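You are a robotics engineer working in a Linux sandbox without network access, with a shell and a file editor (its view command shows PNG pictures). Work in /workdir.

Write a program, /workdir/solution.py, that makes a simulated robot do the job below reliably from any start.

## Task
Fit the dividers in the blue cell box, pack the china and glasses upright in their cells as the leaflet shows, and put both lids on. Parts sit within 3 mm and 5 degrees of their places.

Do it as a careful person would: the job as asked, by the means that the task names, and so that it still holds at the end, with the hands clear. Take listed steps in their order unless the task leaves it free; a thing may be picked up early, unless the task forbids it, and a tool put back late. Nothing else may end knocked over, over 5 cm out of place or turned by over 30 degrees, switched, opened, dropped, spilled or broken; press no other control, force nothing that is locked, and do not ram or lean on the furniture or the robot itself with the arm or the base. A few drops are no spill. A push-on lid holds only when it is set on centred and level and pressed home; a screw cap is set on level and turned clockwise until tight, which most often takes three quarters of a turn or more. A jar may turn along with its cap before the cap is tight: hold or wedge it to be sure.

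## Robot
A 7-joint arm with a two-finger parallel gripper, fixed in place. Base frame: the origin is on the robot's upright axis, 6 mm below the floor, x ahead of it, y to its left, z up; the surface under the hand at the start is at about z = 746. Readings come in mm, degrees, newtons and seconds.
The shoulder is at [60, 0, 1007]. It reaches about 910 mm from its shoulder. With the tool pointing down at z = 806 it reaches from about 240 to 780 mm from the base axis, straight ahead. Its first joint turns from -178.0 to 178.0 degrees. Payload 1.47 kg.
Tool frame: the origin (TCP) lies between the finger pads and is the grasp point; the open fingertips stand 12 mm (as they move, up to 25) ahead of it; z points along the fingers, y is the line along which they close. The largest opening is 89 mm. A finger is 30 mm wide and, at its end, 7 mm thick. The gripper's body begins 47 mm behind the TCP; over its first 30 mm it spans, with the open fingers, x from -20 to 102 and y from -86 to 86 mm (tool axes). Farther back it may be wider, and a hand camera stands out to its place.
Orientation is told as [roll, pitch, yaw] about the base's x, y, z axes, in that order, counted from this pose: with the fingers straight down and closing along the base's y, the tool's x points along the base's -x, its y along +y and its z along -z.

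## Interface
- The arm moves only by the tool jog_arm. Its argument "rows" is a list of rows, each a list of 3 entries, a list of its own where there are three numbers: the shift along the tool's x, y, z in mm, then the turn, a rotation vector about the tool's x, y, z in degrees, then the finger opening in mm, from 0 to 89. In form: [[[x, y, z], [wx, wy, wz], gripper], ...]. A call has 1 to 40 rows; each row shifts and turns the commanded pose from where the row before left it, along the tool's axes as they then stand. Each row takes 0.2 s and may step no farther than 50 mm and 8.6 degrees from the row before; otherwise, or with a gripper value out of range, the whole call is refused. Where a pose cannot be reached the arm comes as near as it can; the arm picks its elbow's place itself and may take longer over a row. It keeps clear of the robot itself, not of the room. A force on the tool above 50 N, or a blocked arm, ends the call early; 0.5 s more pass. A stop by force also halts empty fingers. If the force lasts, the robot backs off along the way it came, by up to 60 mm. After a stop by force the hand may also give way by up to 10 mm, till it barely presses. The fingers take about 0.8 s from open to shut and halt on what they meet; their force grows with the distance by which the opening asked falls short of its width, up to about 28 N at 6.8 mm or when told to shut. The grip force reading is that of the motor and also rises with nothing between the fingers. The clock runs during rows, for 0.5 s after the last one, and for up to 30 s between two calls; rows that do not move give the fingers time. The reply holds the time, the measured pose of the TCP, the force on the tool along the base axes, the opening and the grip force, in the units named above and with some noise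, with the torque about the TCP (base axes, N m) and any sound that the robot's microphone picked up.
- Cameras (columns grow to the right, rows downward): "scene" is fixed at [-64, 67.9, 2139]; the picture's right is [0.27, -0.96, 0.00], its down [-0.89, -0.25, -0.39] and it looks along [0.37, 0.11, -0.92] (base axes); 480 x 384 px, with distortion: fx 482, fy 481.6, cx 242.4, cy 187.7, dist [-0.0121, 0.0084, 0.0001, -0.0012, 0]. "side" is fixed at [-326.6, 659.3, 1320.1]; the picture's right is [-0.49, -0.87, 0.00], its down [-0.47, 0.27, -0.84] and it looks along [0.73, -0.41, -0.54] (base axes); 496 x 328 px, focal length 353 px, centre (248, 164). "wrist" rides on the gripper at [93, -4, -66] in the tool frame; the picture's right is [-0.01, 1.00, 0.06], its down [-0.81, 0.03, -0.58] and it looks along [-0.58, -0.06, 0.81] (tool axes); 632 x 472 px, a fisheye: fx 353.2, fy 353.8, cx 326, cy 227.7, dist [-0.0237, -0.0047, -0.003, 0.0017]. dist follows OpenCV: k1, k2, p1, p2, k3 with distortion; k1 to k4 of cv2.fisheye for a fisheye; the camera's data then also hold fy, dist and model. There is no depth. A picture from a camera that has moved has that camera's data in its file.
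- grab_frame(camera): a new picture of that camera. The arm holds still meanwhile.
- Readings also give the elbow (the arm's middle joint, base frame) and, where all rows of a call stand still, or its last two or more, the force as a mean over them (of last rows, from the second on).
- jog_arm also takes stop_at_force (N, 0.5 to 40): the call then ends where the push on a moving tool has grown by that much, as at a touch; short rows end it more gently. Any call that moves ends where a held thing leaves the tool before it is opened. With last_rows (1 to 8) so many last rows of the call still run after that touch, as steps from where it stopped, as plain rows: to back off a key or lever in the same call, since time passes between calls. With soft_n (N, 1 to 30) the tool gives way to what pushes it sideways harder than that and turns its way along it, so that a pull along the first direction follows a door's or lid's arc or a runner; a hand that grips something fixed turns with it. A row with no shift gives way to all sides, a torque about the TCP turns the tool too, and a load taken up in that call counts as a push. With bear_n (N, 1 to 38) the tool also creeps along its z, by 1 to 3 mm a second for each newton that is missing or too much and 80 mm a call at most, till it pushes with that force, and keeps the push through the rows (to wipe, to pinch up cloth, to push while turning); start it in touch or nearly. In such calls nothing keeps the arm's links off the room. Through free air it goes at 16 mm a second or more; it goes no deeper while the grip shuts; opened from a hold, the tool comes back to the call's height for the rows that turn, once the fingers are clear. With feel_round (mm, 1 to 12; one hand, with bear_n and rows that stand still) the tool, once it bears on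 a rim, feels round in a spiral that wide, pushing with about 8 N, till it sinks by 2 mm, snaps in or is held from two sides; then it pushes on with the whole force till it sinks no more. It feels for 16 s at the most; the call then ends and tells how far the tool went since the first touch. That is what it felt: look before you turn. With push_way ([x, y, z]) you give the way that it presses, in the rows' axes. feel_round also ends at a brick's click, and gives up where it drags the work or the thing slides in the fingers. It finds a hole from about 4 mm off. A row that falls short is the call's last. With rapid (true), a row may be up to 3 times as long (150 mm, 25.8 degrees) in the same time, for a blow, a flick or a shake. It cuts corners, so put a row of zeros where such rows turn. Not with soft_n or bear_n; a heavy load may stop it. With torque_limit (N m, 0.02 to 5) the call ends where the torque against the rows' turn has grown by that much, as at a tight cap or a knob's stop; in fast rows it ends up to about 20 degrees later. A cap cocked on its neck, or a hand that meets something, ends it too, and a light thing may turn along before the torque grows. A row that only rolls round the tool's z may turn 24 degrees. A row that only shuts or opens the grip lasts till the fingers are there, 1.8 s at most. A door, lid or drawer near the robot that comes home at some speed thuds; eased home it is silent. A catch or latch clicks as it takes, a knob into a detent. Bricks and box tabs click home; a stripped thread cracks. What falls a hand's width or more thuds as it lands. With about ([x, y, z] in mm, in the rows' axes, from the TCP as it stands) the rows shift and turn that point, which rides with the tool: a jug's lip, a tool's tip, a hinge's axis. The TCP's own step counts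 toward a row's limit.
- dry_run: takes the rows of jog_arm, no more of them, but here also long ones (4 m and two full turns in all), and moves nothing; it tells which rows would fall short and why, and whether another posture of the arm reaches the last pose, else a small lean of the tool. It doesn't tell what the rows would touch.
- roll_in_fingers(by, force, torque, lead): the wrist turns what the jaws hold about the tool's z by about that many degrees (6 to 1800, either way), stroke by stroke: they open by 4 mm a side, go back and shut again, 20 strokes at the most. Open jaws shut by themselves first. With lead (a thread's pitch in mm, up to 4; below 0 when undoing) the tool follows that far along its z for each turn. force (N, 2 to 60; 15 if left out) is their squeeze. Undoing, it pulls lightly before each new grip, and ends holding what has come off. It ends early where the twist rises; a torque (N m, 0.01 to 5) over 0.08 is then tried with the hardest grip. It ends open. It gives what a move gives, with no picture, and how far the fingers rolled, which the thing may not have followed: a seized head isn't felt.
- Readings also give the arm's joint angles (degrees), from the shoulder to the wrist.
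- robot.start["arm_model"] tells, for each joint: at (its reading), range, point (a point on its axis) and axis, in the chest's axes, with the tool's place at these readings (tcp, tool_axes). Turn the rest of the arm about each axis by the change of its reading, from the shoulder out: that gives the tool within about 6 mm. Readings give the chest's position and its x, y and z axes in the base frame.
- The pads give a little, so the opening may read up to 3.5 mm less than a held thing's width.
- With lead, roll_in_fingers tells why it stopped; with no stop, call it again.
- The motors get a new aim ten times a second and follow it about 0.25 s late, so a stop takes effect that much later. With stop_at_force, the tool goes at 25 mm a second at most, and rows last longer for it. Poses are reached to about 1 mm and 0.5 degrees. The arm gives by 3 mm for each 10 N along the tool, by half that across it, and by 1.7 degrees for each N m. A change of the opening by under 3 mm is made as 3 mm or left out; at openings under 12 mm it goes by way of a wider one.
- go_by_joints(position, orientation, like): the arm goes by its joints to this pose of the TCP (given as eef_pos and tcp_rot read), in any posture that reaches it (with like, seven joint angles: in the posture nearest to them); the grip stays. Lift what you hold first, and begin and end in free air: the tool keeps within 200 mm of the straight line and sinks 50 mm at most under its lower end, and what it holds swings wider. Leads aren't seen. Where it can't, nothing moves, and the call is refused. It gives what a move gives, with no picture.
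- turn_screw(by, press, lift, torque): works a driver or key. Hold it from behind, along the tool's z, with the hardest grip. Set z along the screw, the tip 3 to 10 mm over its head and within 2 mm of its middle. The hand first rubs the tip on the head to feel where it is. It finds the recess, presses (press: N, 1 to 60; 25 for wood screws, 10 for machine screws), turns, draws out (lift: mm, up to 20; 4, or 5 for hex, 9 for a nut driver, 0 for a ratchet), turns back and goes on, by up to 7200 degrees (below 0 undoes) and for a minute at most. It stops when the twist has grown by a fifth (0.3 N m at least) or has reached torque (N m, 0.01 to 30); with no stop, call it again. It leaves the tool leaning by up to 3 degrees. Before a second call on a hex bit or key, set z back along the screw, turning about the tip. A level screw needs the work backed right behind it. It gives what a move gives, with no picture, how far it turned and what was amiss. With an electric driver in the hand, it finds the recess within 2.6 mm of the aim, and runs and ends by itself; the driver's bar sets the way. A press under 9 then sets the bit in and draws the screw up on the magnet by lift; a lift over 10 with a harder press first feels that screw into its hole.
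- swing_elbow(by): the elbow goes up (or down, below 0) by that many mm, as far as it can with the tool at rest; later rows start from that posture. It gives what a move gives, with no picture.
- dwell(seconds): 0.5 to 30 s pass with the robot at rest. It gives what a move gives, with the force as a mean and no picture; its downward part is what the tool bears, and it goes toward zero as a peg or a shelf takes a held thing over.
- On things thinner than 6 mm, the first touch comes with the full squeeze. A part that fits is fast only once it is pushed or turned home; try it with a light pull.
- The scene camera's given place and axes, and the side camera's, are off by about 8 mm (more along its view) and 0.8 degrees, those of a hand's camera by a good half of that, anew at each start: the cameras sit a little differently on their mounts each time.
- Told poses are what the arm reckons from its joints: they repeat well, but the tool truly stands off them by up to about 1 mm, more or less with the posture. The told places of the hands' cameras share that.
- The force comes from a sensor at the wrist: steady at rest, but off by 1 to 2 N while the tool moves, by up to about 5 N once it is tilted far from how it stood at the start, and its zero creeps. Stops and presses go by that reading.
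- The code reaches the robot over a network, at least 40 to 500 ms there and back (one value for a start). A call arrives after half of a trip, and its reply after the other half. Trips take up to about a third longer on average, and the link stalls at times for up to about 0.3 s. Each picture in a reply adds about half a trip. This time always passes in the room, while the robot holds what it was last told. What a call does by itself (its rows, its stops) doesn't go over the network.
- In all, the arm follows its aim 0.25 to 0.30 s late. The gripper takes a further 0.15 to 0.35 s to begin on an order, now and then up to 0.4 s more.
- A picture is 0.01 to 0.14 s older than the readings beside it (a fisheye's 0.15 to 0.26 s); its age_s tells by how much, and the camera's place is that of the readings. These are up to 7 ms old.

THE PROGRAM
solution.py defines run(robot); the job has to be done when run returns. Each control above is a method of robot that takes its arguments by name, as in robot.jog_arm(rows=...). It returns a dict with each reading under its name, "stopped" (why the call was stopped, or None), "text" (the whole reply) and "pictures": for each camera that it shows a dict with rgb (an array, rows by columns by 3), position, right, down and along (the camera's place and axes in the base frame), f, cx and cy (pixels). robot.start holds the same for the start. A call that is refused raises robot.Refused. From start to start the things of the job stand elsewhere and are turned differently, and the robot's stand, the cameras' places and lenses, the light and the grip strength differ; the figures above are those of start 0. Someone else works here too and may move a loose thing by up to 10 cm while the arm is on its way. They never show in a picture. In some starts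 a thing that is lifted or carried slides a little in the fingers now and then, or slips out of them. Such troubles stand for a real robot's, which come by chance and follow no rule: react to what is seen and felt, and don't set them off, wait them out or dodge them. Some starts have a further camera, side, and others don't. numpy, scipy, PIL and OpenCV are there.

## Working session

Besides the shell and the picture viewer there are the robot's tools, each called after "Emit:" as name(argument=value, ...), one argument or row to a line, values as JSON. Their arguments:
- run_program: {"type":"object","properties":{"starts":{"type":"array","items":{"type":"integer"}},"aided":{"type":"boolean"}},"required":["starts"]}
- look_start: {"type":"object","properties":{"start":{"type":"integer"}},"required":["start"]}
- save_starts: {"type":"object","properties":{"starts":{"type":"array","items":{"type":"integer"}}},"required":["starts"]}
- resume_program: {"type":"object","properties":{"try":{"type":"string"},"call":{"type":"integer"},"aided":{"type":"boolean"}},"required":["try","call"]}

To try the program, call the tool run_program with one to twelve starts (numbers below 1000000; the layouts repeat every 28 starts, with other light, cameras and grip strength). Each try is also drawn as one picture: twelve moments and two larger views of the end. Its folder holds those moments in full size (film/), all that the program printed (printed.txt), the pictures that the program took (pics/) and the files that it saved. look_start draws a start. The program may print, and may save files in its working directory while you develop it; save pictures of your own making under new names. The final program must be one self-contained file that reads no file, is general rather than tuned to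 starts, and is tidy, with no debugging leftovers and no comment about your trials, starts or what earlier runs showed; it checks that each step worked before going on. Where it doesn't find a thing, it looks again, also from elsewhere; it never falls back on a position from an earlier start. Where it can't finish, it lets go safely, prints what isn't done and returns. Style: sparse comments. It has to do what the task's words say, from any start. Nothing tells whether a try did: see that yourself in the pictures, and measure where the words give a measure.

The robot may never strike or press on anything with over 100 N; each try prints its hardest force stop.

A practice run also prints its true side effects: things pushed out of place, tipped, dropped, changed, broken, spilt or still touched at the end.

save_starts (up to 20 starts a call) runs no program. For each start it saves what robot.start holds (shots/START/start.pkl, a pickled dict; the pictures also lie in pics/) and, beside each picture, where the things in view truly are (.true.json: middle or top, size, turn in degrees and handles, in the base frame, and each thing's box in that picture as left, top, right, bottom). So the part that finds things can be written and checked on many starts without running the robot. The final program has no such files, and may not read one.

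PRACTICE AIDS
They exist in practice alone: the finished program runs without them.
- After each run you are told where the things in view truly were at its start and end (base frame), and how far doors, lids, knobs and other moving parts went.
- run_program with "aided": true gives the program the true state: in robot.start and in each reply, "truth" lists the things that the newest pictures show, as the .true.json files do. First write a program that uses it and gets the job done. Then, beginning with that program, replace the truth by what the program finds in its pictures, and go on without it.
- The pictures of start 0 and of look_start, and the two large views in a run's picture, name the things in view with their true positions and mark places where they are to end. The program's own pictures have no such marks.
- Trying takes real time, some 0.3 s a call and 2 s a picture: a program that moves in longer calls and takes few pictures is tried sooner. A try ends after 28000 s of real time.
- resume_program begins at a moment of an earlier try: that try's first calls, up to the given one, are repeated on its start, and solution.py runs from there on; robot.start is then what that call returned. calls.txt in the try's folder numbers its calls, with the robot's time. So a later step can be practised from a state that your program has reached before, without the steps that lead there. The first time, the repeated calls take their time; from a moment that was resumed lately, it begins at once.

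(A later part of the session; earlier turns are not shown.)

```bash
cd /workdir && cat parts/20*.py
```

```text
# ---------------------------------------------------------------- the kit, in mm at scale 1

PITCH = 54.0
RACK_FLOOR = 6.0
SIDES = (-1, 1)


def rim_sides(half, z, margin):
    """The four sides of a level rectangle: ends and outward way of each."""
    for axis in (0, 1):
        for sign in SIDES:
            out, along = sign * np.eye(3)[axis], np.eye(3)[1 - axis] * (half[1 - axis] - margin)
            middle = out * half[axis] + UP * z
            yield middle - along, middle + along, out


class Box:
    """x runs along the labelled front, y to the back."""
    name = "box"
    outer, inner, half = (113.45, 86.45), (105.85, 78.9), (116.7, 89.7)
    height, shoulder, floor = 46.5, 26.0, 5.0

    def __init__(self, open_grooves=True):
        self.open_grooves = open_grooves

    def edges(self, eye):
        parts = []
        for a, b, out in rim_sides(self.outer, self.height, 4):
            lean = (eye - a) @ out / (eye[2] - a[2])
            if lean < -0.22:
                parts.append(line(a, b, out))
            elif lean < -0.02:
                parts.append(line(a, b, out, FALLING))
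            elif lean > 0.15:
                parts.append(line(at_height(a, self.shoulder), at_height(b, self.shoulder), out, FALLING))
        for a, b, out in rim_sides(self.inner, self.height - 1, 4):
            lean = (eye - a) @ out / (eye[2] - a[2])
            if lean < 0.4:
                parts.append(line(a, b, out, RISING))
            if lean < -0.25 and self.open_grooves:
                along = unit(b - a)
                for place in (-0.5, 0.5) if out[0] else (-1, 0, 1):
                    top = (a + b) / 2 + along * place * PITCH
                    parts.append(line(top - 8 * UP, top - 34 * UP, along, DARK_LINE))
        return join(parts)

    def hull(self):
        rims = (self.inner, self.height), (self.outer, self.height), (self.half, self.shoulder), (self.half, 0)
        return np.concatenate([line(a, b, out, step=6).points for half, z in rims for a, b, out in rim_sides(half, z, 0)])


class Lid:
    """x runs along the handle."""
    name = "box lid"
    half, height = (117.0, 90.1), 60.0
    width, turns = 15.2, (0,)
    bar, bar_bottom, bar_top = (48.0, 7.6), 78.1, 86.7
    foot = (63.5, 11.6)

    def edges(self, eye):
        parts = []
        for a, b, out in rim_sides(self.half, self.height, 4):
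            z = 0 if (eye - a) @ out > 0 else self.height
            parts.append(line(at_height(a, z), at_height(b, z), out))
        for a, b, out in rim_sides(self.bar, self.bar_top, 8):
            if out[1]:
                z = self.bar_bottom + 1 if (eye - a) @ out > 0 else self.bar_top - 1
                parts.append(line(at_height(a, z), at_height(b, z), out, FALLING))
        for a, b, out in rim_sides(self.foot, self.height + 0.7, 2):
            if out[0] and (a - eye) @ out < 0.4 * (eye[2] - a[2]):
                parts.append(line(a, b, out, FALLING, 1.5))
                for sign in SIDES:
                    corner = (a + b) / 2 + [0, sign * self.foot[1], 0]
                    parts.append(line(corner - 2 * out, corner - 12 * out, [0, sign, 0], FALLING, 2))
        return join(parts)

    def hull(self):
        rims = [(self.half, z) for z in (0, 30, self.height)] + [(self.bar, self.bar_top), ((80, 50), self.height)]
        return np.concatenate([line(a, b, out, step=6).points for half, z in rims for a, b, out in rim_sides(half, z, 0)])

    def grips(self, pose, scale, azimuth):
        middle = pose(UP * (self.bar_bottom + self.bar_top) / 2 * scale)
        for flip, pitch, roll in itertools.product((0, 180), range(0, 41, 8), range(-30, 31, 6)):
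            hand = pinch(middle, hand_axes(pose.yaw + flip, pitch) @ turn([roll, 0, 0]), 13, self.width * scale)
            hand = kept_over(hand, self.width * scale + GAPE, pose.p[2] + self.height * scale + 4)
            yield Grip(pitch + 3 * abs(roll), hand, self.width * scale)


class Divider:
    """x runs along it; notches are the slots that open upward."""
    height, taper = 42.0, (3.5, 10.0)
    width, turns = 4.0, (0, 180)

    def __init__(self, name, length, holds, notches=()):
        self.name, self.end, self.holds, self.notches = name, length / 2, holds, notches
        self.half = (self.end, self.width / 2)

    def top(self, eye):
        end = self.end - self.taper[0]
        stops = sorted([-end, end] + [x + 4 * sign for x in self.notches for sign in SIDES])
        return join([line([a + 2, y, self.height], [b - 2, y, self.height], [0, y, 0],
                          FALLING if y * eye[1] > 0.2 * eye[2] else STEP)
                     for a, b in zip(stops[::2], stops[1::2]) for y in (-2, 2)])

    def ends(self, eye):
        """The edges that tell its place lengthwise."""
        (dx, dz), near = self.taper, 2 * np.sign(eye[1]) * np.eye(3)[1]
        across = np.array([0, 0.8, 0])
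        parts = []
        for sign in SIDES:
            corners = np.array([[0, 0, self.height], [self.end - dx, 0, self.height], [self.end, 0, self.height - dz],
                                [self.end, 0, dz], [self.end - dx, 0, 0]]) * [sign, 1, 1]
            outs = sign * unit(np.cross(np.diff(corners, axis=0), [0, 1, 0]))
            shown = np.sum((eye - corners[1:]) * outs, 1) > 0
            for k in (1, 2, 3):
                if shown[k - 1] and not shown[k]:
                    parts.append(line(corners[k] - across, corners[k] + across, outs[k - 1] + outs[k], step=0.7))
                if abs(eye[1]) > 0.2 * eye[2]:
                    parts.append(line(corners[k] + near, corners[k + 1] + near, outs[k], step=3)[1:-1])
            for x in self.notches:
                mouth = np.array([x + 4 * sign, 0, self.height])
                parts.append(line(mouth - across, mouth + across, [-sign, 0, 0], FALLING))
        return join(parts)

    def edges(self, eye):
        return join([self.top(eye), self.ends(eye)])

    def hull(self):
        return block_points((-self.end, -2, 0), (self.end, 2, self.height), 9)

    def grips(self, pose, scale, azimuth):
        for flip, x, pitch in itertools.product((0, 180), self.holds, range(0, 33, 8)):
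            point = pose(np.array([x, 0, self.height]) * scale)
            hand = pinch(point, pose.R @ hand_axes(flip, pitch), 18, self.width)
            yield Grip(pitch + abs(x) / 2, hand, self.width * scale)


@dataclass(eq=False)
class Turned:
    """A piece turned about z.

    profile and circles hold (radius, height) pairs: its outline, and the circles by which it is spotted.
    red and yellow bound its tint at the height belly. The fingertips go down to the height hold.
    """
    name: str
    profile: list
    circles: list
    belly: float
    red: tuple
    yellow: tuple
    hold: float
    mouth: float = 0.0
    rings: tuple = ()
    turns = range(0, 360, 15)

    def __post_init__(self):
        self.profile = np.array(self.profile, float)
        self.height, self.half = self.profile[-1, 1], (self.profile[:, 0].max(),) * 2
        self.width = 2 * self.radius(np.linspace(self.hold + 2, self.height, 20)).max()

    def radius(self, z):
        return np.interp(z, self.profile[:, 1], self.profile[:, 0], left=-1, right=-1)

    def _pierces(self, points, eye, distances):
        path = points[:, None] + unit(eye - points)[:, None] * distances[:, None]
        return (norm(path[..., :2]) < self.radius(path[..., 2]) - 0.1).any(1)

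    @staticmethod
    def _circle(radius, z):
        angles = np.linspace(0, 2 * np.pi, int(radius * 3) + 8, endpoint=False)
        out = np.c_[np.cos(angles), np.sin(angles), 0 * angles]
        return Edges(out * radius + UP * z, np.cross(UP, out), out, np.full(len(out), STEP))

    def edges(self, eye):
        parts = [self._circle(r, z) for r, z in self.profile[:-1]]
        distance, facing = np.hypot(eye[0], eye[1]) + 1e-6, bearing(eye)
        for (r0, z0), (r1, z1) in zip(self.profile, self.profile[1:]):
            cosine = (r0 + (r1 - r0) / (z1 - z0) * (eye[2] - z0)) / distance
            if abs(cosine) < 1 and z1 - z0 > 2.5:
                for sign in SIDES:
                    out = heading(facing + sign * np.degrees(np.arccos(cosine)))
                    parts.append(line(out * r0 + UP * z0, out * r1 + UP * z1, out, step=2.5)[1:])
        steps = np.r_[0.7, 1.5, 3, 5, np.arange(8, 80, 4)]
        outline = join(parts)
        outline = outline[~self._pierces(outline.points, eye, np.r_[steps, -steps])]
        rings = [self._circle(self.radius(z), z) for z in (*self.rings, self.height)]
        if self.mouth and eye[2] > self.height:
            rings.append(self._circle(self.mouth, self.height))
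            rings[-1].look[:] = RISING
        rings = join(rings)
        return join([outline, rings[~self._pierces(rings.points, eye, steps)]])

    def hull(self):
        return np.concatenate([self._circle(self.radius(z), z).points[::2]
                               for z in np.linspace(0, self.height, int(self.height / 6) + 2)])

    def lying(self, slope=0.0):
        """Its pose on its side, with the top toward x and the middle over the origin."""
        R = turn([0, 90 + slope, 0])
        return Pose(np.array([-self.height / 2, 0, -(hull_of(self) @ R[2]).min()]), R)

    def grips(self, pose, scale, azimuth):
        return self._upright_grips(pose, scale, azimuth) if pose.tilt < 45 else self._lying_grips(pose, scale)

    def _upright_grips(self, pose, scale, azimuth):
        depth, width = (self.height - self.hold) * scale, self.width * scale
        for twist, pitch in itertools.product(range(45, 316, 15), range(0, 57, 8)):
            if pitch == 0 or abs(twist - 180) <= 45:
                hand = pinch(pose(UP * self.height * scale), hand_axes(azimuth + twist, pitch), depth, width)
                yield Grip(pitch + abs(twist - 180) / 40, kept_over(hand, width, pose.p[2] + 11.5 * scale), width)

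    def _lying_grips(self, pose, scale):
        """The more the fingers lean toward the foot, the better it can be stood up."""
        table = pose(hull_of(self) * scale)[:, 2].min()
        heights = (self.height - 14, self.belly, self.height - 6)
        for z, side, pitch in itertools.product(heights, SIDES, range(-16, 57, 8)):
            point, width = pose(UP * z * scale), 2 * scale * self.radius(np.linspace(z - 15, z + 15, 31)).max()
            hand = pinch(point, hand_axes(bearing(side * pose.R[:, 2]), side * pitch), 14, width)
            hand = kept_over(hand, width, table + 3)
            x, _, depth = hand.local(point) - UP * tip_reach(width)
            if abs(x) < 9 and depth < -4:
                yield Grip(3 * abs(pitch - 48) + abs(z - heights[0]), hand, width)


@functools.lru_cache(maxsize=None)
def hull_of(shape):
    return shape.hull()


LID = Lid()
LONG = Divider("long divider", 219.4, holds=(0, -27, 27, -54, 54), notches=(-PITCH, 0, PITCH))
SHORT = Divider("short divider", 165.6, holds=(0, -52, 52))
GLASS = Turned("glass", [(19.2, 0), (19.2, 1.1), (6, 4), (3.6, 7), (3.6, 31), (7, 35), (13.9, 41.5), (17, 53.9),
                         (18.2, 74.2)],
               circles=[(19.3, 4), (17, 74)], belly=55, red=(0.35, 3), yellow=(-1.2, 0.45), hold=56, mouth=16.3)
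EGG_CUP = Turned("egg cup", [(19.2, 0), (19.2, 0.8), (9, 5), (7.5, 8), (7.5, 17), (11, 22), (17.3, 29.6),
                             (19.7, 41.8), (20.4, 60.1)],
                 circles=[(19.3, 4), (19, 59)], belly=42, red=(-0.13, 0.07), yellow=(-0.18, 0.04), hold=46.5,
                 mouth=17.8, rings=(50.6, 56.7))
SALT = Turned("salt shaker", [(19, 0), (19.7, 1.6), (18.6, 25.5), (14.9, 48.7), (14.8, 62.4), (7.6, 68.6)],
              circles=[(20, 4), (19, 24), (14.8, 59)], belly=18, red=(-0.5, 0.15), yellow=(-1.2, -0.12), hold=49,
              rings=(48.7, 62.4))
PEPPER = replace(SALT, name="pepper shaker", red=(-0.06, 0.24), yellow=(-0.03, 0.4))
VASE = Turned("vase", [(14.2, 0), (19.1, 12.6), (18.9, 29.7), (9.6, 49.5), (9.2, 67), (12.4, 74.5)],
              circles=[(19.3, 24), (10.5, 74)], belly=25, red=(-3, -0.17), yellow=(-0.1, 0.6), hold=57, mouth=9.8)
POT = Turned("pot", [(17, 0), (19.8, 3.6), (20.2, 56)],
             circles=[(20, 4), (18.5, 59)], belly=30, red=(0, 0.55), yellow=(0.35, 3), hold=45.5, mouth=17.1)
POT_LID = Turned("pot lid", [(13.5, 0), (16, 5.7), (20.1, 5.8), (20.3, 7.1), (4.5, 11.5), (4.5, 13.5), (7, 19.5),
                             (5.9, 22.3)],
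                 circles=[(20.3, 4), (7, 24)], belly=7, red=(-0.12, 0.45), yellow=(0.08, 3), hold=13.5)
POT_LID_SEAT = 49.5
LIDDED_POT = replace(POT, profile=np.r_[POT.profile, POT_LID.profile[3:] + [0, POT_LID_SEAT]], mouth=0)


class Above:
    """The part of a shape's outline that lies over a height."""

    def __init__(self, shape, z):
        self.shape, self.z = shape, z

    def edges(self, eye):
        edges = self.shape.edges(eye)
        return edges[edges.points[:, 2] > self.z]
```

```bash
cd /workdir && cat parts/30*.py parts/4*.py
```

```text
# ---------------------------------------------------------------- finding things

class Plan:
    """A level grid onto which pictures are laid."""

    def __init__(self, centre, half, cell, yaw=0.0):
        self.cell, self.frame = cell, Pose(np.array(centre, float), yawed(yaw))
        self.half = np.ceil(np.broadcast_to(half, 2) / cell)
        x, y = np.meshgrid(*[np.arange(-n, n + 1) * cell for n in self.half])
        self.points = self.frame(np.dstack([x, y, 0 * x]))

    def cells(self, points):
        return self.frame.local(points)[..., :2] / self.cell + self.half

    def place(self, cells):
        flat = (np.asarray(cells, float) - self.half) * self.cell
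        return self.frame(np.concatenate([flat, 0 * flat[..., :1]], -1))

    def pose(self, cell, yaw):
        return Pose(self.points[cell], self.frame.R @ yawed(yaw))

    def inside(self, points, margin=0.0):
        """The cells that lie at least margin within the points' hull; a margin below 0 widens it."""
        mask = np.zeros(self.points.shape[:2], np.uint8)
        if len(points):
            cv2.fillConvexPoly(mask, cv2.convexHull(self.cells(points).round().astype(np.int32)), 1)
        depth = cv2.distanceTransform(mask, cv2.DIST_L2, 5) - cv2.distanceTransform(1 - mask, cv2.DIST_L2, 5)
        return depth > margin / self.cell

    def lay(self, view, image, lift=0.0):
        pixels = view.project(self.points + UP * lift)
        return sample(image, pixels), cv2.erode((sample(view.clear, pixels) > 0.99).astype(np.uint8), None) > 0


def edge_field(tones, blur, level):
    """Edges as complex numbers: size up to 1, angle twice that of the edge's normal."""
    tones = cv2.GaussianBlur(tones, (0, 0), blur)
    light = cv2.GaussianBlur(tones[..., 0], (0, 0), 3) + 25
    slope = cv2.Sobel(tones, cv2.CV_32F, 1, 0) + 1j * cv2.Sobel(tones, cv2.CV_32F, 0, 1)
    field = np.sum(slope ** 2, -1) / (8 * light) ** 2
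    return field / (np.abs(field) + level ** 2)


def peaks(score, spacing, count):
    rows, columns = np.nonzero((score == ndimage.maximum_filter(score, spacing)) & (score > 0))
    order = np.argsort(-score[rows, columns])[:count]
    return list(zip(rows[order], columns[order]))


def warmth(rgb):
    return np.log((rgb[..., 0] + 10) / (rgb[..., 2] + 10))


def otsu(values):
    level, _ = cv2.threshold(np.clip(values * 128 + 64, 0, 255).astype(np.uint8), 0, 1, cv2.THRESH_OTSU)
    return (level - 64) / 128


def mosaic(plan, views):
    """Each place as the steepest views of it show it."""
    total, weights = 0.0, 1e-9
    for view in views:
        colour, clear = plan.lay(view, view.rgb)
        weight = clear * unit(view.pose.p - plan.points)[..., 2] ** 12
        total, weights = total + colour * weight[..., None], weights + weight
    return (total / weights[..., None]).astype(np.float32), weights > 1e-3


def table_span(view, shoulder):
    """The first and last bearing from the shoulder at which the scene camera shows the wooden top."""
    azimuths = np.arange(-160, 161, 2.0)
    points = [[at_height(shoulder + r * heading(a), ROUGH_TABLE) for a in azimuths] for r in range(400, 900, 20)]
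    warm = warmth(cv2.GaussianBlur(view.rgb, (0, 0), 1))
    wooden = azimuths[np.sum(sample(warm, view.project(points)) > otsu(warm), 0) >= 3]
    return wooden.min(), wooden.max()


def largest_outline(mask, opening):
    mask = cv2.morphologyEx(mask.astype(np.uint8), cv2.MORPH_OPEN, np.ones((opening, opening)))
    outlines, _ = cv2.findContours(mask, cv2.RETR_EXTERNAL, cv2.CHAIN_APPROX_SIMPLE)
    return max(outlines, key=cv2.contourArea, default=None)


def table_and_leaflet(plan, views, known, shoulder):
    """The corners of the table top, and points on the leaflet, which leans back from its foot."""
    picture, seen = mosaic(plan, [view.without(known) for view in views])
    warm = warmth(cv2.blur(picture, (3, 3)))
    wood = seen & (warm > otsu(warm[seen]))
    corners = cv2.boxPoints(cv2.minAreaRect(largest_outline(wood, 7)))
    sheet = largest_outline(plan.inside(plan.place(corners), 30) & seen & ~wood, 11)
    if sheet is None:
        return plan.place(corners), np.zeros((0, 3))
    outline = plan.place(cv2.approxPolyDP(cv2.convexHull(sheet), 3, True)[:, 0])
    back = heading(bearing(outline.mean(0) - shoulder))
    sides = [(a, b) for a, b in zip(outline, np.roll(outline, 1, 0)) if ((a + b) / 2 - outline.mean(0)) @ back < 0]
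    a, b = max(sides, key=lambda side: abs(np.cross(side[1] - side[0], back)[2]))
    slope = np.cross(UP, unit(b - a))
    slope = UP + 0.55 * slope * np.sign(slope @ back)
    foot = line(a - 15 * unit(b - a), b + 15 * unit(b - a), UP, step=12).points
    return plan.place(corners), np.concatenate([foot + slope * z for z in range(0, 280, 12)])


def edges_at(plan, views, lift):
    """The edges on which the views agree when they are laid out at that height."""
    total, weights = 0.0, 0.05
    for view in views:
        tones, clear = plan.lay(view, view.tones, lift)
        weight = ndimage.binary_erosion(clear, iterations=2) * unit(view.pose.p - plan.points)[..., 2] ** 4
        total, weights = total + edge_field(tones, 0.6, 0.012 * plan.cell) * weight, weights + weight
    return total / weights


def rectangles(plan, views, half, lift, allowed):
    """Likely poses of a level rectangle that stands lift over the plan, best first."""
    field = ndimage.gaussian_filter(edges_at(plan, views, lift), 1.2)
    best, chosen = np.zeros(field.shape), np.zeros(field.shape)
    n = int(1.15 * np.hypot(*half) / plan.cell) + 1
    for yaw in range(0, 180, 4):
        across = (field * np.exp(-2j * np.radians(yaw))).real.astype(np.float32)
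        for scale in (0.96, 1.04, 1.12):
            score = []
            for a, b, out in rim_sides(half, 0, 6):
                kernel = np.zeros((2 * n + 1, 2 * n + 1), np.float32)
                ends = (np.array([a, b]) @ yawed(yaw).T * scale / plan.cell + n)[:, :2].round().astype(int)
                cv2.line(kernel, *ends.tolist(), 1.0)
                score.append(cv2.filter2D(across, -1, kernel / kernel.sum()) * (1 if out[0] else -1))
            score = np.mean(score, 0) + np.min(score, 0)
            chosen[score > best] = yaw
            best = np.maximum(best, score)
    return [plan.pose(at, chosen[at]) for at in peaks(best * allowed, 9, 4)]


def roundness(field, radius):
    n = int(radius) + 3
    offset = np.arange(-n, n + 1) + 1j * np.arange(-n, n + 1)[:, None]
    band = np.exp(-0.5 * ((np.abs(offset) - radius) / 0.8) ** 2)
    kernel = band / band.sum() * np.exp(2j * np.angle(offset))
    return cv2.filter2D(field.real, -1, kernel.real) + cv2.filter2D(field.imag, -1, kernel.imag)


def tint_at(views, points):
    """Red against green and green against blue, as logarithms, or None where no view shows the points' colour."""
    colours = np.concatenate([sample(view.rgb, view.project(points[view.sees(points)])) for view in views])
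    colours = colours[colours.max(1, initial=0) < 248]
    return np.median(-np.diff(np.log(colours + 12)), 0) if len(colours) > 5 else None


def likeness(shape, views, pose, scale, white):
    """How well the colour at that pose suits the shape, from 0.65 to 1."""
    slanted = [view for view in views if unit(pose.local(view.pose.p))[2] < 0.96]
    ring = np.array([heading(angle) * 12 + UP * shape.belly for angle in range(0, 360, 15)])
    tint = tint_at(slanted or views, pose(ring * scale))
    if tint is None:
        return 0.8
    excess = tint - white - np.clip(tint - white, *zip(shape.red, shape.yellow))
    return 0.65 + 0.35 * float(np.exp(-(norm(excess) / 0.1) ** 2))


def nearest(views, point, count):
    return sorted(views, key=lambda view: (not view.sees(point), apart(view.pose.p, point)))[:count]


def standing_pieces(plan, views, shapes, scale, white, allowed):
    """Guesses (score, shape, pose) at upright pieces of the shapes listed, a shape once for each piece."""
    fields = {z: edges_at(plan, views, z * scale) for z in {z for shape in shapes for _, z in shape.circles}}
    for shape in set(shapes):
        score = np.mean([roundness(fields[z], r * scale / plan.cell) for r, z in shape.circles], 0)
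        places = []
        for at in peaks(score * allowed, 9, 40):
            pose = plan.pose(at, 0)
            near = nearest(views, pose(UP * shape.belly), 4)
            places.append((score[at] * likeness(shape, near, pose, scale, white) ** 2, pose, near))
        for _, pose, near in sorted(places, key=lambda place: -place[0])[:shapes.count(shape) + 4]:
            found = fit(near, shape, pose, scale, [5, 5, 0, 0, 0, 0], (5, 3, 2))
            yield found.quality * likeness(shape, near, found.pose, scale, white), shape, found.pose


def lying_pieces(plan, views, shapes, scale, white, allowed):
    """The same for pieces on their sides."""
    field = ndimage.gaussian_filter(edges_at(plan, views, 19 * scale), 0.8)
    n = int(50 / plan.cell)
    for shape in set(shapes) - {POT_LID}:
        outline = shape.edges(shape.lying().local(UP * 1000))
        best, chosen = np.zeros(field.shape), np.zeros(field.shape)
        for yaw in range(0, 360, 8):
            points = (shape.lying()(outline.points) @ yawed(yaw).T * scale / plan.cell + n).round().astype(int)
            along = outline.along @ (yawed(yaw) @ shape.lying().R).T
            kernel = np.zeros((2 * n + 1, 2 * n + 1), complex)
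            np.add.at(kernel, (points[:, 1], points[:, 0]), -(along[:, 0] + 1j * along[:, 1]) ** 2)
            score = cv2.filter2D(field.real, -1, kernel.real) + cv2.filter2D(field.imag, -1, kernel.imag)
            chosen[score > best] = yaw
            best = np.maximum(best, score)
        for at, flip, slope in itertools.product(peaks(best * allowed, 7, 4), (0, 180), (0, 7)):
            frame, rest = plan.pose(at, chosen[at] + flip), shape.lying(slope)
            near = nearest(views, frame.p, 3)
            found = fit(near, shape, frame @ Pose(rest.p * scale, rest.R), scale, [6, 4, 1, 0, 3, 8], about=frame)
            yield found.quality * likeness(shape, near, found.pose, scale, white), shape, found.pose


def ridges(plan, views, lift, length, allowed, count):
    """Poses of thin, bright, level lines that stand lift over the plan, best first."""
    laid = [plan.lay(view, view.tones, lift) for view in views]
    light = np.log(np.min([np.where(clear, tones[..., 0], 255) for tones, clear in laid], 0) + 12)
    size = light.shape[::-1]
    best, chosen = np.zeros(light.shape), np.zeros(light.shape)
    for yaw in np.arange(0, 180, 1.5):
        level = cv2.getRotationMatrix2D(tuple(plan.half), yaw, 1)
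        rows = cv2.blur(cv2.warpAffine(light, level, size, borderMode=cv2.BORDER_REPLICATE), (7, 1))
        ridge = np.clip(rows - np.maximum(np.roll(rows, 4, 0), np.roll(rows, -4, 0)), -0.05, 0.25)
        score = cv2.warpAffine(cv2.blur(ridge, (int(length / plan.cell), 3)), level, size, flags=cv2.WARP_INVERSE_MAP)
        chosen[score > best] = yaw
        best = np.maximum(best, score)
    poses = []
    for at in peaks(best * allowed, 7, 300):
        if len(poses) < count and not any(in_line(pose, plan.points[at], 6) for pose in poses):
            poses.append(plan.pose(at, chosen[at]))
    return poses


def in_line(pose, point, margin):
    x, y, _ = np.abs(pose.local(point))
    return x < 130 and y < margin


def slide_to_ends(views, shape, pose, scale, span):
    """Shifts a divider lengthwise to where its ends show best; gives that pose and how well they show."""
    shifts = np.arange(-span, span + 0.1, 0.75)[:, None] * pose.R[:, 0]
    total, count = 0.0, 8
    for view in views:
        edges = shape.ends(pose.local(view.pose.p) / scale)
        points = pose(edges.points * scale) + shifts[:, None]
        pixels = view.project(points)
        along = unit(view.project(points + edges.along @ pose.R.T) - pixels)
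        change = [norm(sample(view.tones, pixels + way) - sample(view.tones, pixels - way))
                  for way in (along[..., ::-1] * [1, -1], along)]
        step = (change[0] - change[1]) / (sample(view.tones, pixels)[..., 0] + 25)
        clear = sample(view.clear, pixels) > 0.99
        total, count = total + np.sum(clear * np.tanh(np.maximum(step, 0) / 0.12), 1), count + clear.sum(1)
    best = np.argmax(total / count)
    return pose.shifted(shifts[best]), float((total / count)[best])


def standing_dividers(plan, views, scale, allowed):
    """Guesses (score, shape, pose) at upright dividers, in the rack or on the table."""
    for foot in (0, RACK_FLOOR * scale):
        for pose in ridges(plan, views, foot + Divider.height * scale, 150 * scale, allowed, 9):
            pose = best_of(fit(views, SHORT, pose.nudged([0, y, foot, 0, 0, 0]), scale, [0, 2, 0.5, 0, 0, 1], (3, 2, 2))
                           for y in (-3, 0, 3)).pose
            for shape in (LONG, SHORT):
                slid, ends = slide_to_ends(views, shape, pose, scale, 45)
                found = fit(views, shape, slid, scale, [2, 2, 1, 0, 0, 1], (2, 2))
                yield np.sqrt(found.quality * ends), shape, found.pose

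cat: 'parts/4*.py': No such file or directory
```

```bash
cd /workdir && cat parts/50*.py parts/60*.py
```

```text
# ---------------------------------------------------------------- the arm

class Trouble(Exception):
    pass


class Kinematics:
    def __init__(self, start):
        model, chest = start["arm_model"], np.array(start["chest position"], float)
        self.zero = np.array(model["at"], float)
        self.limits = np.array(model["range"], float)
        self.points = np.array(model["point"], float) + chest
        self.axes = unit(np.array(model["axis"], float))
        self.tool = Pose(np.array(model["tcp"], float) + chest, np.array(model["tool_axes"], float).T)
        self.shoulder = self.points[0]

    def forward(self, joints):
        turns = Rotation.from_rotvec(self.axes * (joints - self.zero)[:, None], degrees=True).as_matrix()
        R, p, points, axes = np.eye(3), np.zeros(3), [], []
        for point, axis, step in zip(self.points, self.axes, turns):
            points.append(R @ point + p)
            axes.append(R @ axis)
            p, R = p + R @ (point - step @ point), R @ step
        return Pose(p, R) @ self.tool, np.array(points), np.array(axes)

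    def solve(self, pose, bend=36.0):
        """Joints for the pose with the elbow up and still bent, or None."""
        azimuth = bearing(pose.p - self.shoulder)
        joints = np.array([azimuth, 15, 0, 95, 0, 60, wrap(azimuth - bearing(pose.R[:, 1]) - 90)])
        free = [0, 1, 3, 4, 5, 6]
        for _ in range(25):
            tool, points, axes = self.forward(joints)
            error = np.r_[pose.p - tool.p, 300 * np.radians(turn_of(pose.R @ tool.R.T))]
            if norm(error) < 0.5:
                joints[6] = wrap(joints[6])
                inside = np.all((joints > self.limits[:, 0] + 8) & (joints < self.limits[:, 1] - 8))
                return joints if inside and bend < joints[3] < 165 else None
            jacobian = np.c_[np.cross(axes, tool.p - points), 300 * axes].T[:, free]
            step = np.degrees(np.linalg.solve(jacobian.T @ jacobian + 50 * np.eye(6), jacobian.T @ error))
            joints[free] += step * min(1.0, 25 / np.abs(step).max())
        return None


class Arm:
    def __init__(self, robot):
        self.robot = robot
        self.kinematics = Kinematics(robot.start)
        self.shoulder = self.kinematics.shoulder
        self.mount = np.zeros(6)
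        self.opening = 89.0
        self._read(robot.start)
        self.aim = self.pose
        self.camera = self.pose.inverse() @ View(robot.start["pictures"]["wrist"]).told

    def _read(self, reply):
        self.pose = Pose(np.array(reply["eef_pos"], float),
                         Rotation.from_euler("xyz", reply["tcp_rot"], degrees=True).as_matrix() @ HAND_DOWN)
        self.gap = float(reply["finger_gap"])
        self.force = np.array(reply.get("mean force", reply["force"]), float)
        self.joints = np.array(reply["joint angles"], float)
        self.stopped = reply["stopped"]
        self.reply = reply

    def reaches(self, *poses):
        return all(25 < self.polar(pose)[3] < 335 and self.kinematics.solve(pose) is not None for pose in poses)

    def look(self):
        picture = self.robot.grab_frame(camera="wrist")["pictures"]["wrist"]
        return View(picture, self.mount, self.pose, self.gap)

    def move(self, *poses, opening=None, step=40.0, spin=8.0, rest=0, **options):
        """Straight moves through the poses; False if the robot stopped short."""
        if opening is not None:
            self.opening = float(np.clip(opening, 0, 89))
        rows, here = [], self.aim
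        for pose in poses:
            shift, swing = pose.p - here.p, turn_of(here.R.T @ pose.R)
            n = max(1, int(np.ceil(max(norm(shift) / step, norm(swing) / spin))))
            rows += [[(shift / n @ here.R @ turn(swing * k / n)).tolist(), (swing / n).tolist(), self.opening]
                     for k in range(n)]
            here = pose
        rows += [[[0, 0, 0], [0, 0, 0], self.opening]] * rest
        for first in range(0, len(rows), 40):
            self._read(self.robot.jog_arm(rows=rows[first:first + 40], **options))
            if self.stopped:
                break
        error = np.r_[here.local(self.pose.p), turn_of(here.R.T @ self.pose.R)]
        arrived = not self.stopped and norm(error[:3]) < 6 and norm(error[3:]) < 2
        self.aim = here.nudged(error / 2) if arrived else self.pose
        return arrived

    def fingers(self, opening):
        self.move(opening=opening, rest=3)

    def polar(self, pose):
        azimuth, yaw = bearing(pose.p - self.shoulder), hand_yaw(pose)
        return np.r_[apart(pose.p, self.shoulder), azimuth, pose.p[2], (yaw - azimuth) % 360,
                     turn_of(yawed(-yaw) @ pose.R @ HAND_DOWN)]

    def swing(self, start, end):
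        """Poses from start to end round the shoulder, the wrist turning the way that its stops allow."""
        a, b = self.polar(start), self.polar(end)
        change = b - a
        way = norm([change[0], np.radians(change[1]) * max(a[0], b[0]), change[2]])
        count = int(max(way / 39, (abs(change[1] + change[3]) + norm(change[4:])) / 7.9)) + 1
        return [Pose(at_height(self.shoulder + radius * heading(azimuth), z),
                     yawed(azimuth + twist) @ turn(lean) @ HAND_DOWN)
                for radius, azimuth, z, twist, *lean in np.linspace(a, b, count + 1)[1:]]

    def unfold(self, pose):
        """Goes to the pose by the joints, ending with the elbow up."""
        angles = Rotation.from_matrix(pose.R @ HAND_DOWN).as_euler("xyz", degrees=True)
        self._read(self.robot.go_by_joints(position=pose.p.tolist(), orientation=angles.tolist(),
                                           like=self.kinematics.solve(pose).tolist()))
        self.aim = self.pose

    def eye_on(self, target, twist, pitch, distance):
        """The hand's pose that has the target in the free middle of the picture."""
        R = hand_axes(bearing(target - self.shoulder) + twist, pitch)
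        return Pose(target - R @ (self.camera.p + turn([0, -23, 0]) @ UP * distance), R)

    def vantage(self, eye, target):
        """A pose within reach that has the camera at eye, or nearer the shoulder, and the target in view."""
        present = self.polar(self.aim)[3]
        for inward in range(0, 400, 40):
            at = eye - inward * heading(bearing(eye - self.shoulder))
            options = []
            for twist, pitch in itertools.product(range(50, 311, 20), range(-20, 61, 10)):
                R = hand_axes(bearing(at - self.shoulder) + twist, pitch)
                x, y, z = unit(target - at) @ R
                off = np.hypot((np.degrees(np.arctan2(-x, z)) - 23) / 10, np.degrees(np.arcsin(y)) / 25)
                if off < 1:
                    options.append((off + abs(twist - present) / 200, Pose(at - R @ self.camera.p, R)))
            for _, pose in sorted(options, key=lambda option: option[0]):
                if self.reaches(pose):
                    return pose
        raise Trouble("no place to look from")


# ---------------------------------------------------------------- the job

def seat(column, row, yaw=0.0, z=Box.floor):
    return Pose(np.array([column * PITCH, row * PITCH, z]), yawed(yaw))


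COLUMNS = (-1.5, -0.5, 0.5, 1.5)
STEPS = ([(LONG, seat(0, row)) for row in (0.5, -0.5)]
         + [(SHORT, seat(column, 0, 90)) for column in (0, -1, 1)]
         + [(GLASS, seat(column, 1)) for column in COLUMNS]
         + [(EGG_CUP, seat(column, 0)) for column in COLUMNS]
         + [(shape, seat(column, -1)) for shape, column in zip((SALT, PEPPER, VASE, POT), COLUMNS)]
         + [(POT_LID, seat(COLUMNS[-1], -1, z=Box.floor + POT.height - 5.5)), (LID, seat(0, 0, z=Box.shoulder))])


@dataclass(eq=False)
class Thing:
    shape: object
    pose: Pose
    packed: bool = False


class Bench:
    """What is known of the table and the things on it, and the means to look at them."""

    def __init__(self, robot):
        self.robot, self.arm = robot, Arm(robot)
        self.level, self.scale = ROUGH_TABLE, 1.0
        self.things, self.fixtures = [], np.zeros((0, 3))
        self.box = self.held = self.grip = self.white = self.corners = self.leaflet = None

    def cloud(self, thing):
        pose = self.arm.pose @ self.grip if thing is self.held else thing.pose
        return pose(hull_of(thing.shape) * self.scale)

    def neighbours(self, thing, point):
        clouds = [self.fixtures] + [self.cloud(other) for other in self.things if other is not thing]
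        clouds = [cloud[norm(cloud[:, :2] - point[:2]) < 240] for cloud in clouds]
        return [cloud for cloud in clouds if len(cloud)]

    def crowding(self, hand, gap, clouds):
        """Grows as the hand comes near to the table or the clouds; infinite where it would touch."""
        blocks = hand_blocks(gap)
        rooms = np.array([lowest(hand, gap) - self.level] + [distance_to(blocks, hand.local(cloud)) for cloud in clouds])
        return np.inf if rooms.min() < 1.5 else np.sum(np.maximum(12 - rooms, 0) ** 2) / 2

    def raised(self, hand, grip=None, shape=None):
        """The hand's pose lifted till it, and what it holds, pass over everything on the table."""
        hang = 30.0 if shape is None else hand.p[2] - (hand @ grip)(hull_of(shape) * self.scale)[:, 2].min()
        return Pose(at_height(hand.p, max(hand.p[2], self.level + LID.bar_top * self.scale + 18 + hang)), hand.R)

    def travel(self, goal, opening=None):
        arm, load = self.arm, (self.grip, self.held.shape) if self.held else ()
        start, end = self.raised(arm.aim, *load), self.raised(goal, *load)
        for radius in (900, 620, 540, 460):
            inner = [pose.shifted(heading(bearing(pose.p - arm.shoulder)) * min(0, radius - apart(pose.p, arm.shoulder)))
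                     for pose in (start, end)]
            path = arm.swing(*inner)
            if all(self.passes(pose) for pose in path) and arm.reaches(*path[::2]):
                break
        if start.p[2] > arm.aim.p[2] + 1:
            arm.move(start)
        arm.move(inner[0], *path, end, opening=opening)
        if not self.held and abs(arm.joints[2]) > 30 and arm.reaches(end):
            arm.unfold(end)
        return arm.move(goal, rest=1)

    def passes(self, hand):
        if self.held:
            half = np.array([*self.held.shape.half, 0]) * self.scale
            if distance_to([(-half, half + UP * 90)], (hand @ self.grip).local(self.fixtures)) < 20:
                return False
        return distance_to(hand_blocks(89), hand.local(self.fixtures[norm(self.fixtures - hand.p) < 300])) > 20

    def look_from(self, pose):
        self.travel(pose, None if self.held else 89)
        return self.arm.look()

    def survey(self):
        arm = self.arm
        first, last = table_span(View(self.robot.start["pictures"]["scene"]), arm.shoulder)
        poses = [arm.eye_on(at_height(arm.shoulder + 570 * heading(azimuth), self.level), 270, 21, 430)
                 for azimuth in np.linspace(last - 12, first + 12, 7)]
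        arm.move(Pose(at_height(arm.pose.p, self.level + 350), arm.pose.R))
        arm.unfold(poses[0])
        views = [self.look_from(pose) for pose in poses]
        self.azimuth = (first + last) / 2
        self.find_box(views)
        self.calibrate(views)
        self.find_lid(views)
        self.map_table(views)
        self.find_china(self.whole_plan(2), views)
        self.read_label()
        self.find_rack(views)

    def whole_plan(self, cell):
        return Plan(at_height(self.arm.shoulder + 650 * heading(self.azimuth), self.level), (480, 850), cell, self.azimuth)

    def find_box(self, views):
        plan = self.whole_plan(4)
        picture, seen = mosaic(plan, views)
        warm = warmth(picture)
        fits = [fit(nearest(views, pose.p, 3), Box(), pose, scale, [20, 20, 15, 0, 0, 5], (10, 8, 6, 4, 3, 2), 0.06)
                for pose, scale in rectangles(plan, views, (110, 83), 48, seen & (warm > np.percentile(warm[seen], 10)))]
        best = max(fits, key=lambda found: found.quality)
        self.box, self.scale = Thing(Box(), best.pose), best.scale
        self.things.append(self.box)

    def calibrate(self, views):
        """Views all round the box give its pose and size, the table's height and the camera's true seat."""
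        arm, box = self.arm, self.box
        poses = [arm.eye_on(box.pose(UP * 40), *way) for way in
                 ((295, -10, 290), (250, 35, 290), (180, 0, 330), (180, 20, 250), (110, 35, 290), (65, -10, 290))]
        close = [self.look_from(pose) for pose in poses if arm.reaches(pose)]
        found = fit(close + nearest(views, box.pose.p, 3), box.shape, box.pose, self.scale, [10, 10, 10, 0, 0, 3],
                    (10, 7, 5, 3, 2, 2, 2), 0.05, arm.mount)
        box.pose, self.scale, self.level, arm.mount = found.pose, found.scale, found.pose.p[2], found.mount
        views += close
        for view in views:
            view.remount(arm.mount)
            view.mask_gripper()
        self.white = tint_at(close, box.pose(block_points((-60, -40, 4), (60, 40, 4), 20)))
        note("box", box.pose.p, box.pose.yaw, self.scale, arm.mount, found.quality)

    def find_lid(self, views):
        plan = self.whole_plan(4)
        picture, seen = mosaic(plan, views)
        warm = cv2.blur(warmth(picture), (31, 31))
        blue = seen & (warm < np.percentile(warm[seen], 2))
        fits = [fit(nearest(views, pose.p, 3), LID, pose, self.scale, [20, 20, 0, 0, 0, 5], (12, 8, 6, 4, 3, 2))
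                for pose, _ in rectangles(plan, views, LID.half, LID.height * self.scale, blue)]
        best = max(fits, key=lambda found: found.quality)
        pose = best.pose if best.pose.local(self.arm.shoulder)[1] < 0 else best.pose.nudged([0, 0, 0, 0, 0, 180])
        self.things.append(Thing(LID, pose))
        note("lid", pose.p, pose.yaw, best.quality)

    def map_table(self, views):
        known = [self.cloud(thing) for thing in self.things]
        self.corners, self.leaflet = table_and_leaflet(self.whole_plan(4), views, known, self.arm.shoulder)
        sides = sorted(zip(self.corners, np.roll(self.corners, 1, 0)), key=lambda side: apart(sum(side) / 2, self.arm.shoulder))
        walls = [line(a, b, UP, step=25).points + 40 * unit((a + b) / 2 - self.corners.mean(0)) + UP * z
                 for a, b in sides[1:] for z in range(50, 400, 40)]
        self.fixtures = np.concatenate([self.leaflet] + walls)

    def open_table(self, plan):
        allowed = plan.inside(self.corners, -15) & ~plan.inside(self.leaflet, -5)
        for thing in self.things:
            if thing is not self.held and not thing.packed:
                allowed &= ~plan.inside(self.cloud(thing), -5)
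        return allowed

    def missing(self, kind):
        shapes = [shape for shape, _ in STEPS if isinstance(shape, kind)]
        for thing in self.things:
            if thing.shape in shapes:
                shapes.remove(thing.shape)
        return shapes

    def find_china(self, plan, views):
        missing = self.missing(Turned)
        for shape, pose, score in find_pieces(plan, views, missing, self.scale, self.white, self.open_table(plan)):
            if shape in missing and score > 0.35:
                missing.remove(shape)
                self.things.append(Thing(shape, pose))
                note("found", shape.name, pose.p, score)
        note("missing", [shape.name for shape in missing])

    def read_label(self):
        """Turns the box's frame so that the labelled side is its front."""
        box = self.box
        if box.pose.local(self.arm.shoulder)[1] > 0:
            box.pose = box.pose.nudged([0, 0, 0, 0, 0, 180])
        for sideways in (0, 0, 90, 90, -90, -90):
            view = self.look_from(self.arm.vantage(box.pose([sideways, -240, 290]), box.pose([0, -60, 20])))
            view = view.without(self.cloud(thing) for thing in self.things if thing is not box)
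            wall = block_points((-100, -Box.half[1], 7), (100, -Box.half[1], 19), 3)
            points = box.pose(wall * self.scale)
            light, seen = sample(view.rgb, view.project(points))[:, 0], view.sees(points)
            middle, ends = light[seen & (abs(wall[:, 0]) < 45)], light[seen & (abs(wall[:, 0]) > 55)]
            note("label", len(middle), len(ends), np.median(middle), np.median(ends))
            if min(len(middle), len(ends)) > 20 and np.median(middle) > 1.5 * np.median(ends) + 5:
                return
            box.pose = box.pose.nudged([0, 0, 0, 0, 0, 180])
        raise Trouble("the box's label was not found")

    def find_rack(self, views):
        plan = self.whole_plan(2)
        stripes = ndimage.gaussian_filter(edges_at(plan, views, 45 * self.scale) * self.open_table(plan), 20)
        at = peaks(np.abs(stripes), 25, 1)[0]
        self.find_dividers(plan.points[at], plan.frame.yaw + np.degrees(np.angle(stripes[at])) / 2)

    def find_dividers(self, centre, across):
        self.things = [thing for thing in self.things if thing.packed or not isinstance(thing.shape, Divider)]
        views = [self.look_from(self.arm.vantage(centre + UP * 290 + heading(across) * offset, centre + UP * 30))
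                 for offset in (-130, 0, 130)]
        plan = Plan(centre, 220, 1)
        missing = self.missing(Divider)
        for shape, pose, score in find_dividers(plan, views, self.scale, self.open_table(plan)):
            note("divider", shape.name, pose.p, pose.yaw, score)
            if shape in missing and score > 0.2:
                missing.remove(shape)
                self.things.append(Thing(shape, pose))

    def search(self, thing):
        self.things.remove(thing)
        centre = at_height(thing.pose.p, self.level)
        if isinstance(thing.shape, Divider):
            return self.find_dividers(centre, thing.pose.yaw + 90)
        inward = bearing(self.arm.shoulder - centre)
        views = [self.look_from(self.arm.vantage(centre + UP * 290 + heading(inward + angle) * 130, centre + UP * 30))
                 for angle in (-100, 0, 100)]
        if thing.shape is LID:
            return self.find_lid(views)
        self.find_china(Plan(centre, 220, 2), views)


def nearest(views, point, count):
    return sorted(views, key=lambda view: apart(view.pose.p, point))[:count]


@functools.lru_cache(maxsize=None)
def hull_of(shape):
    return shape.hull()
```

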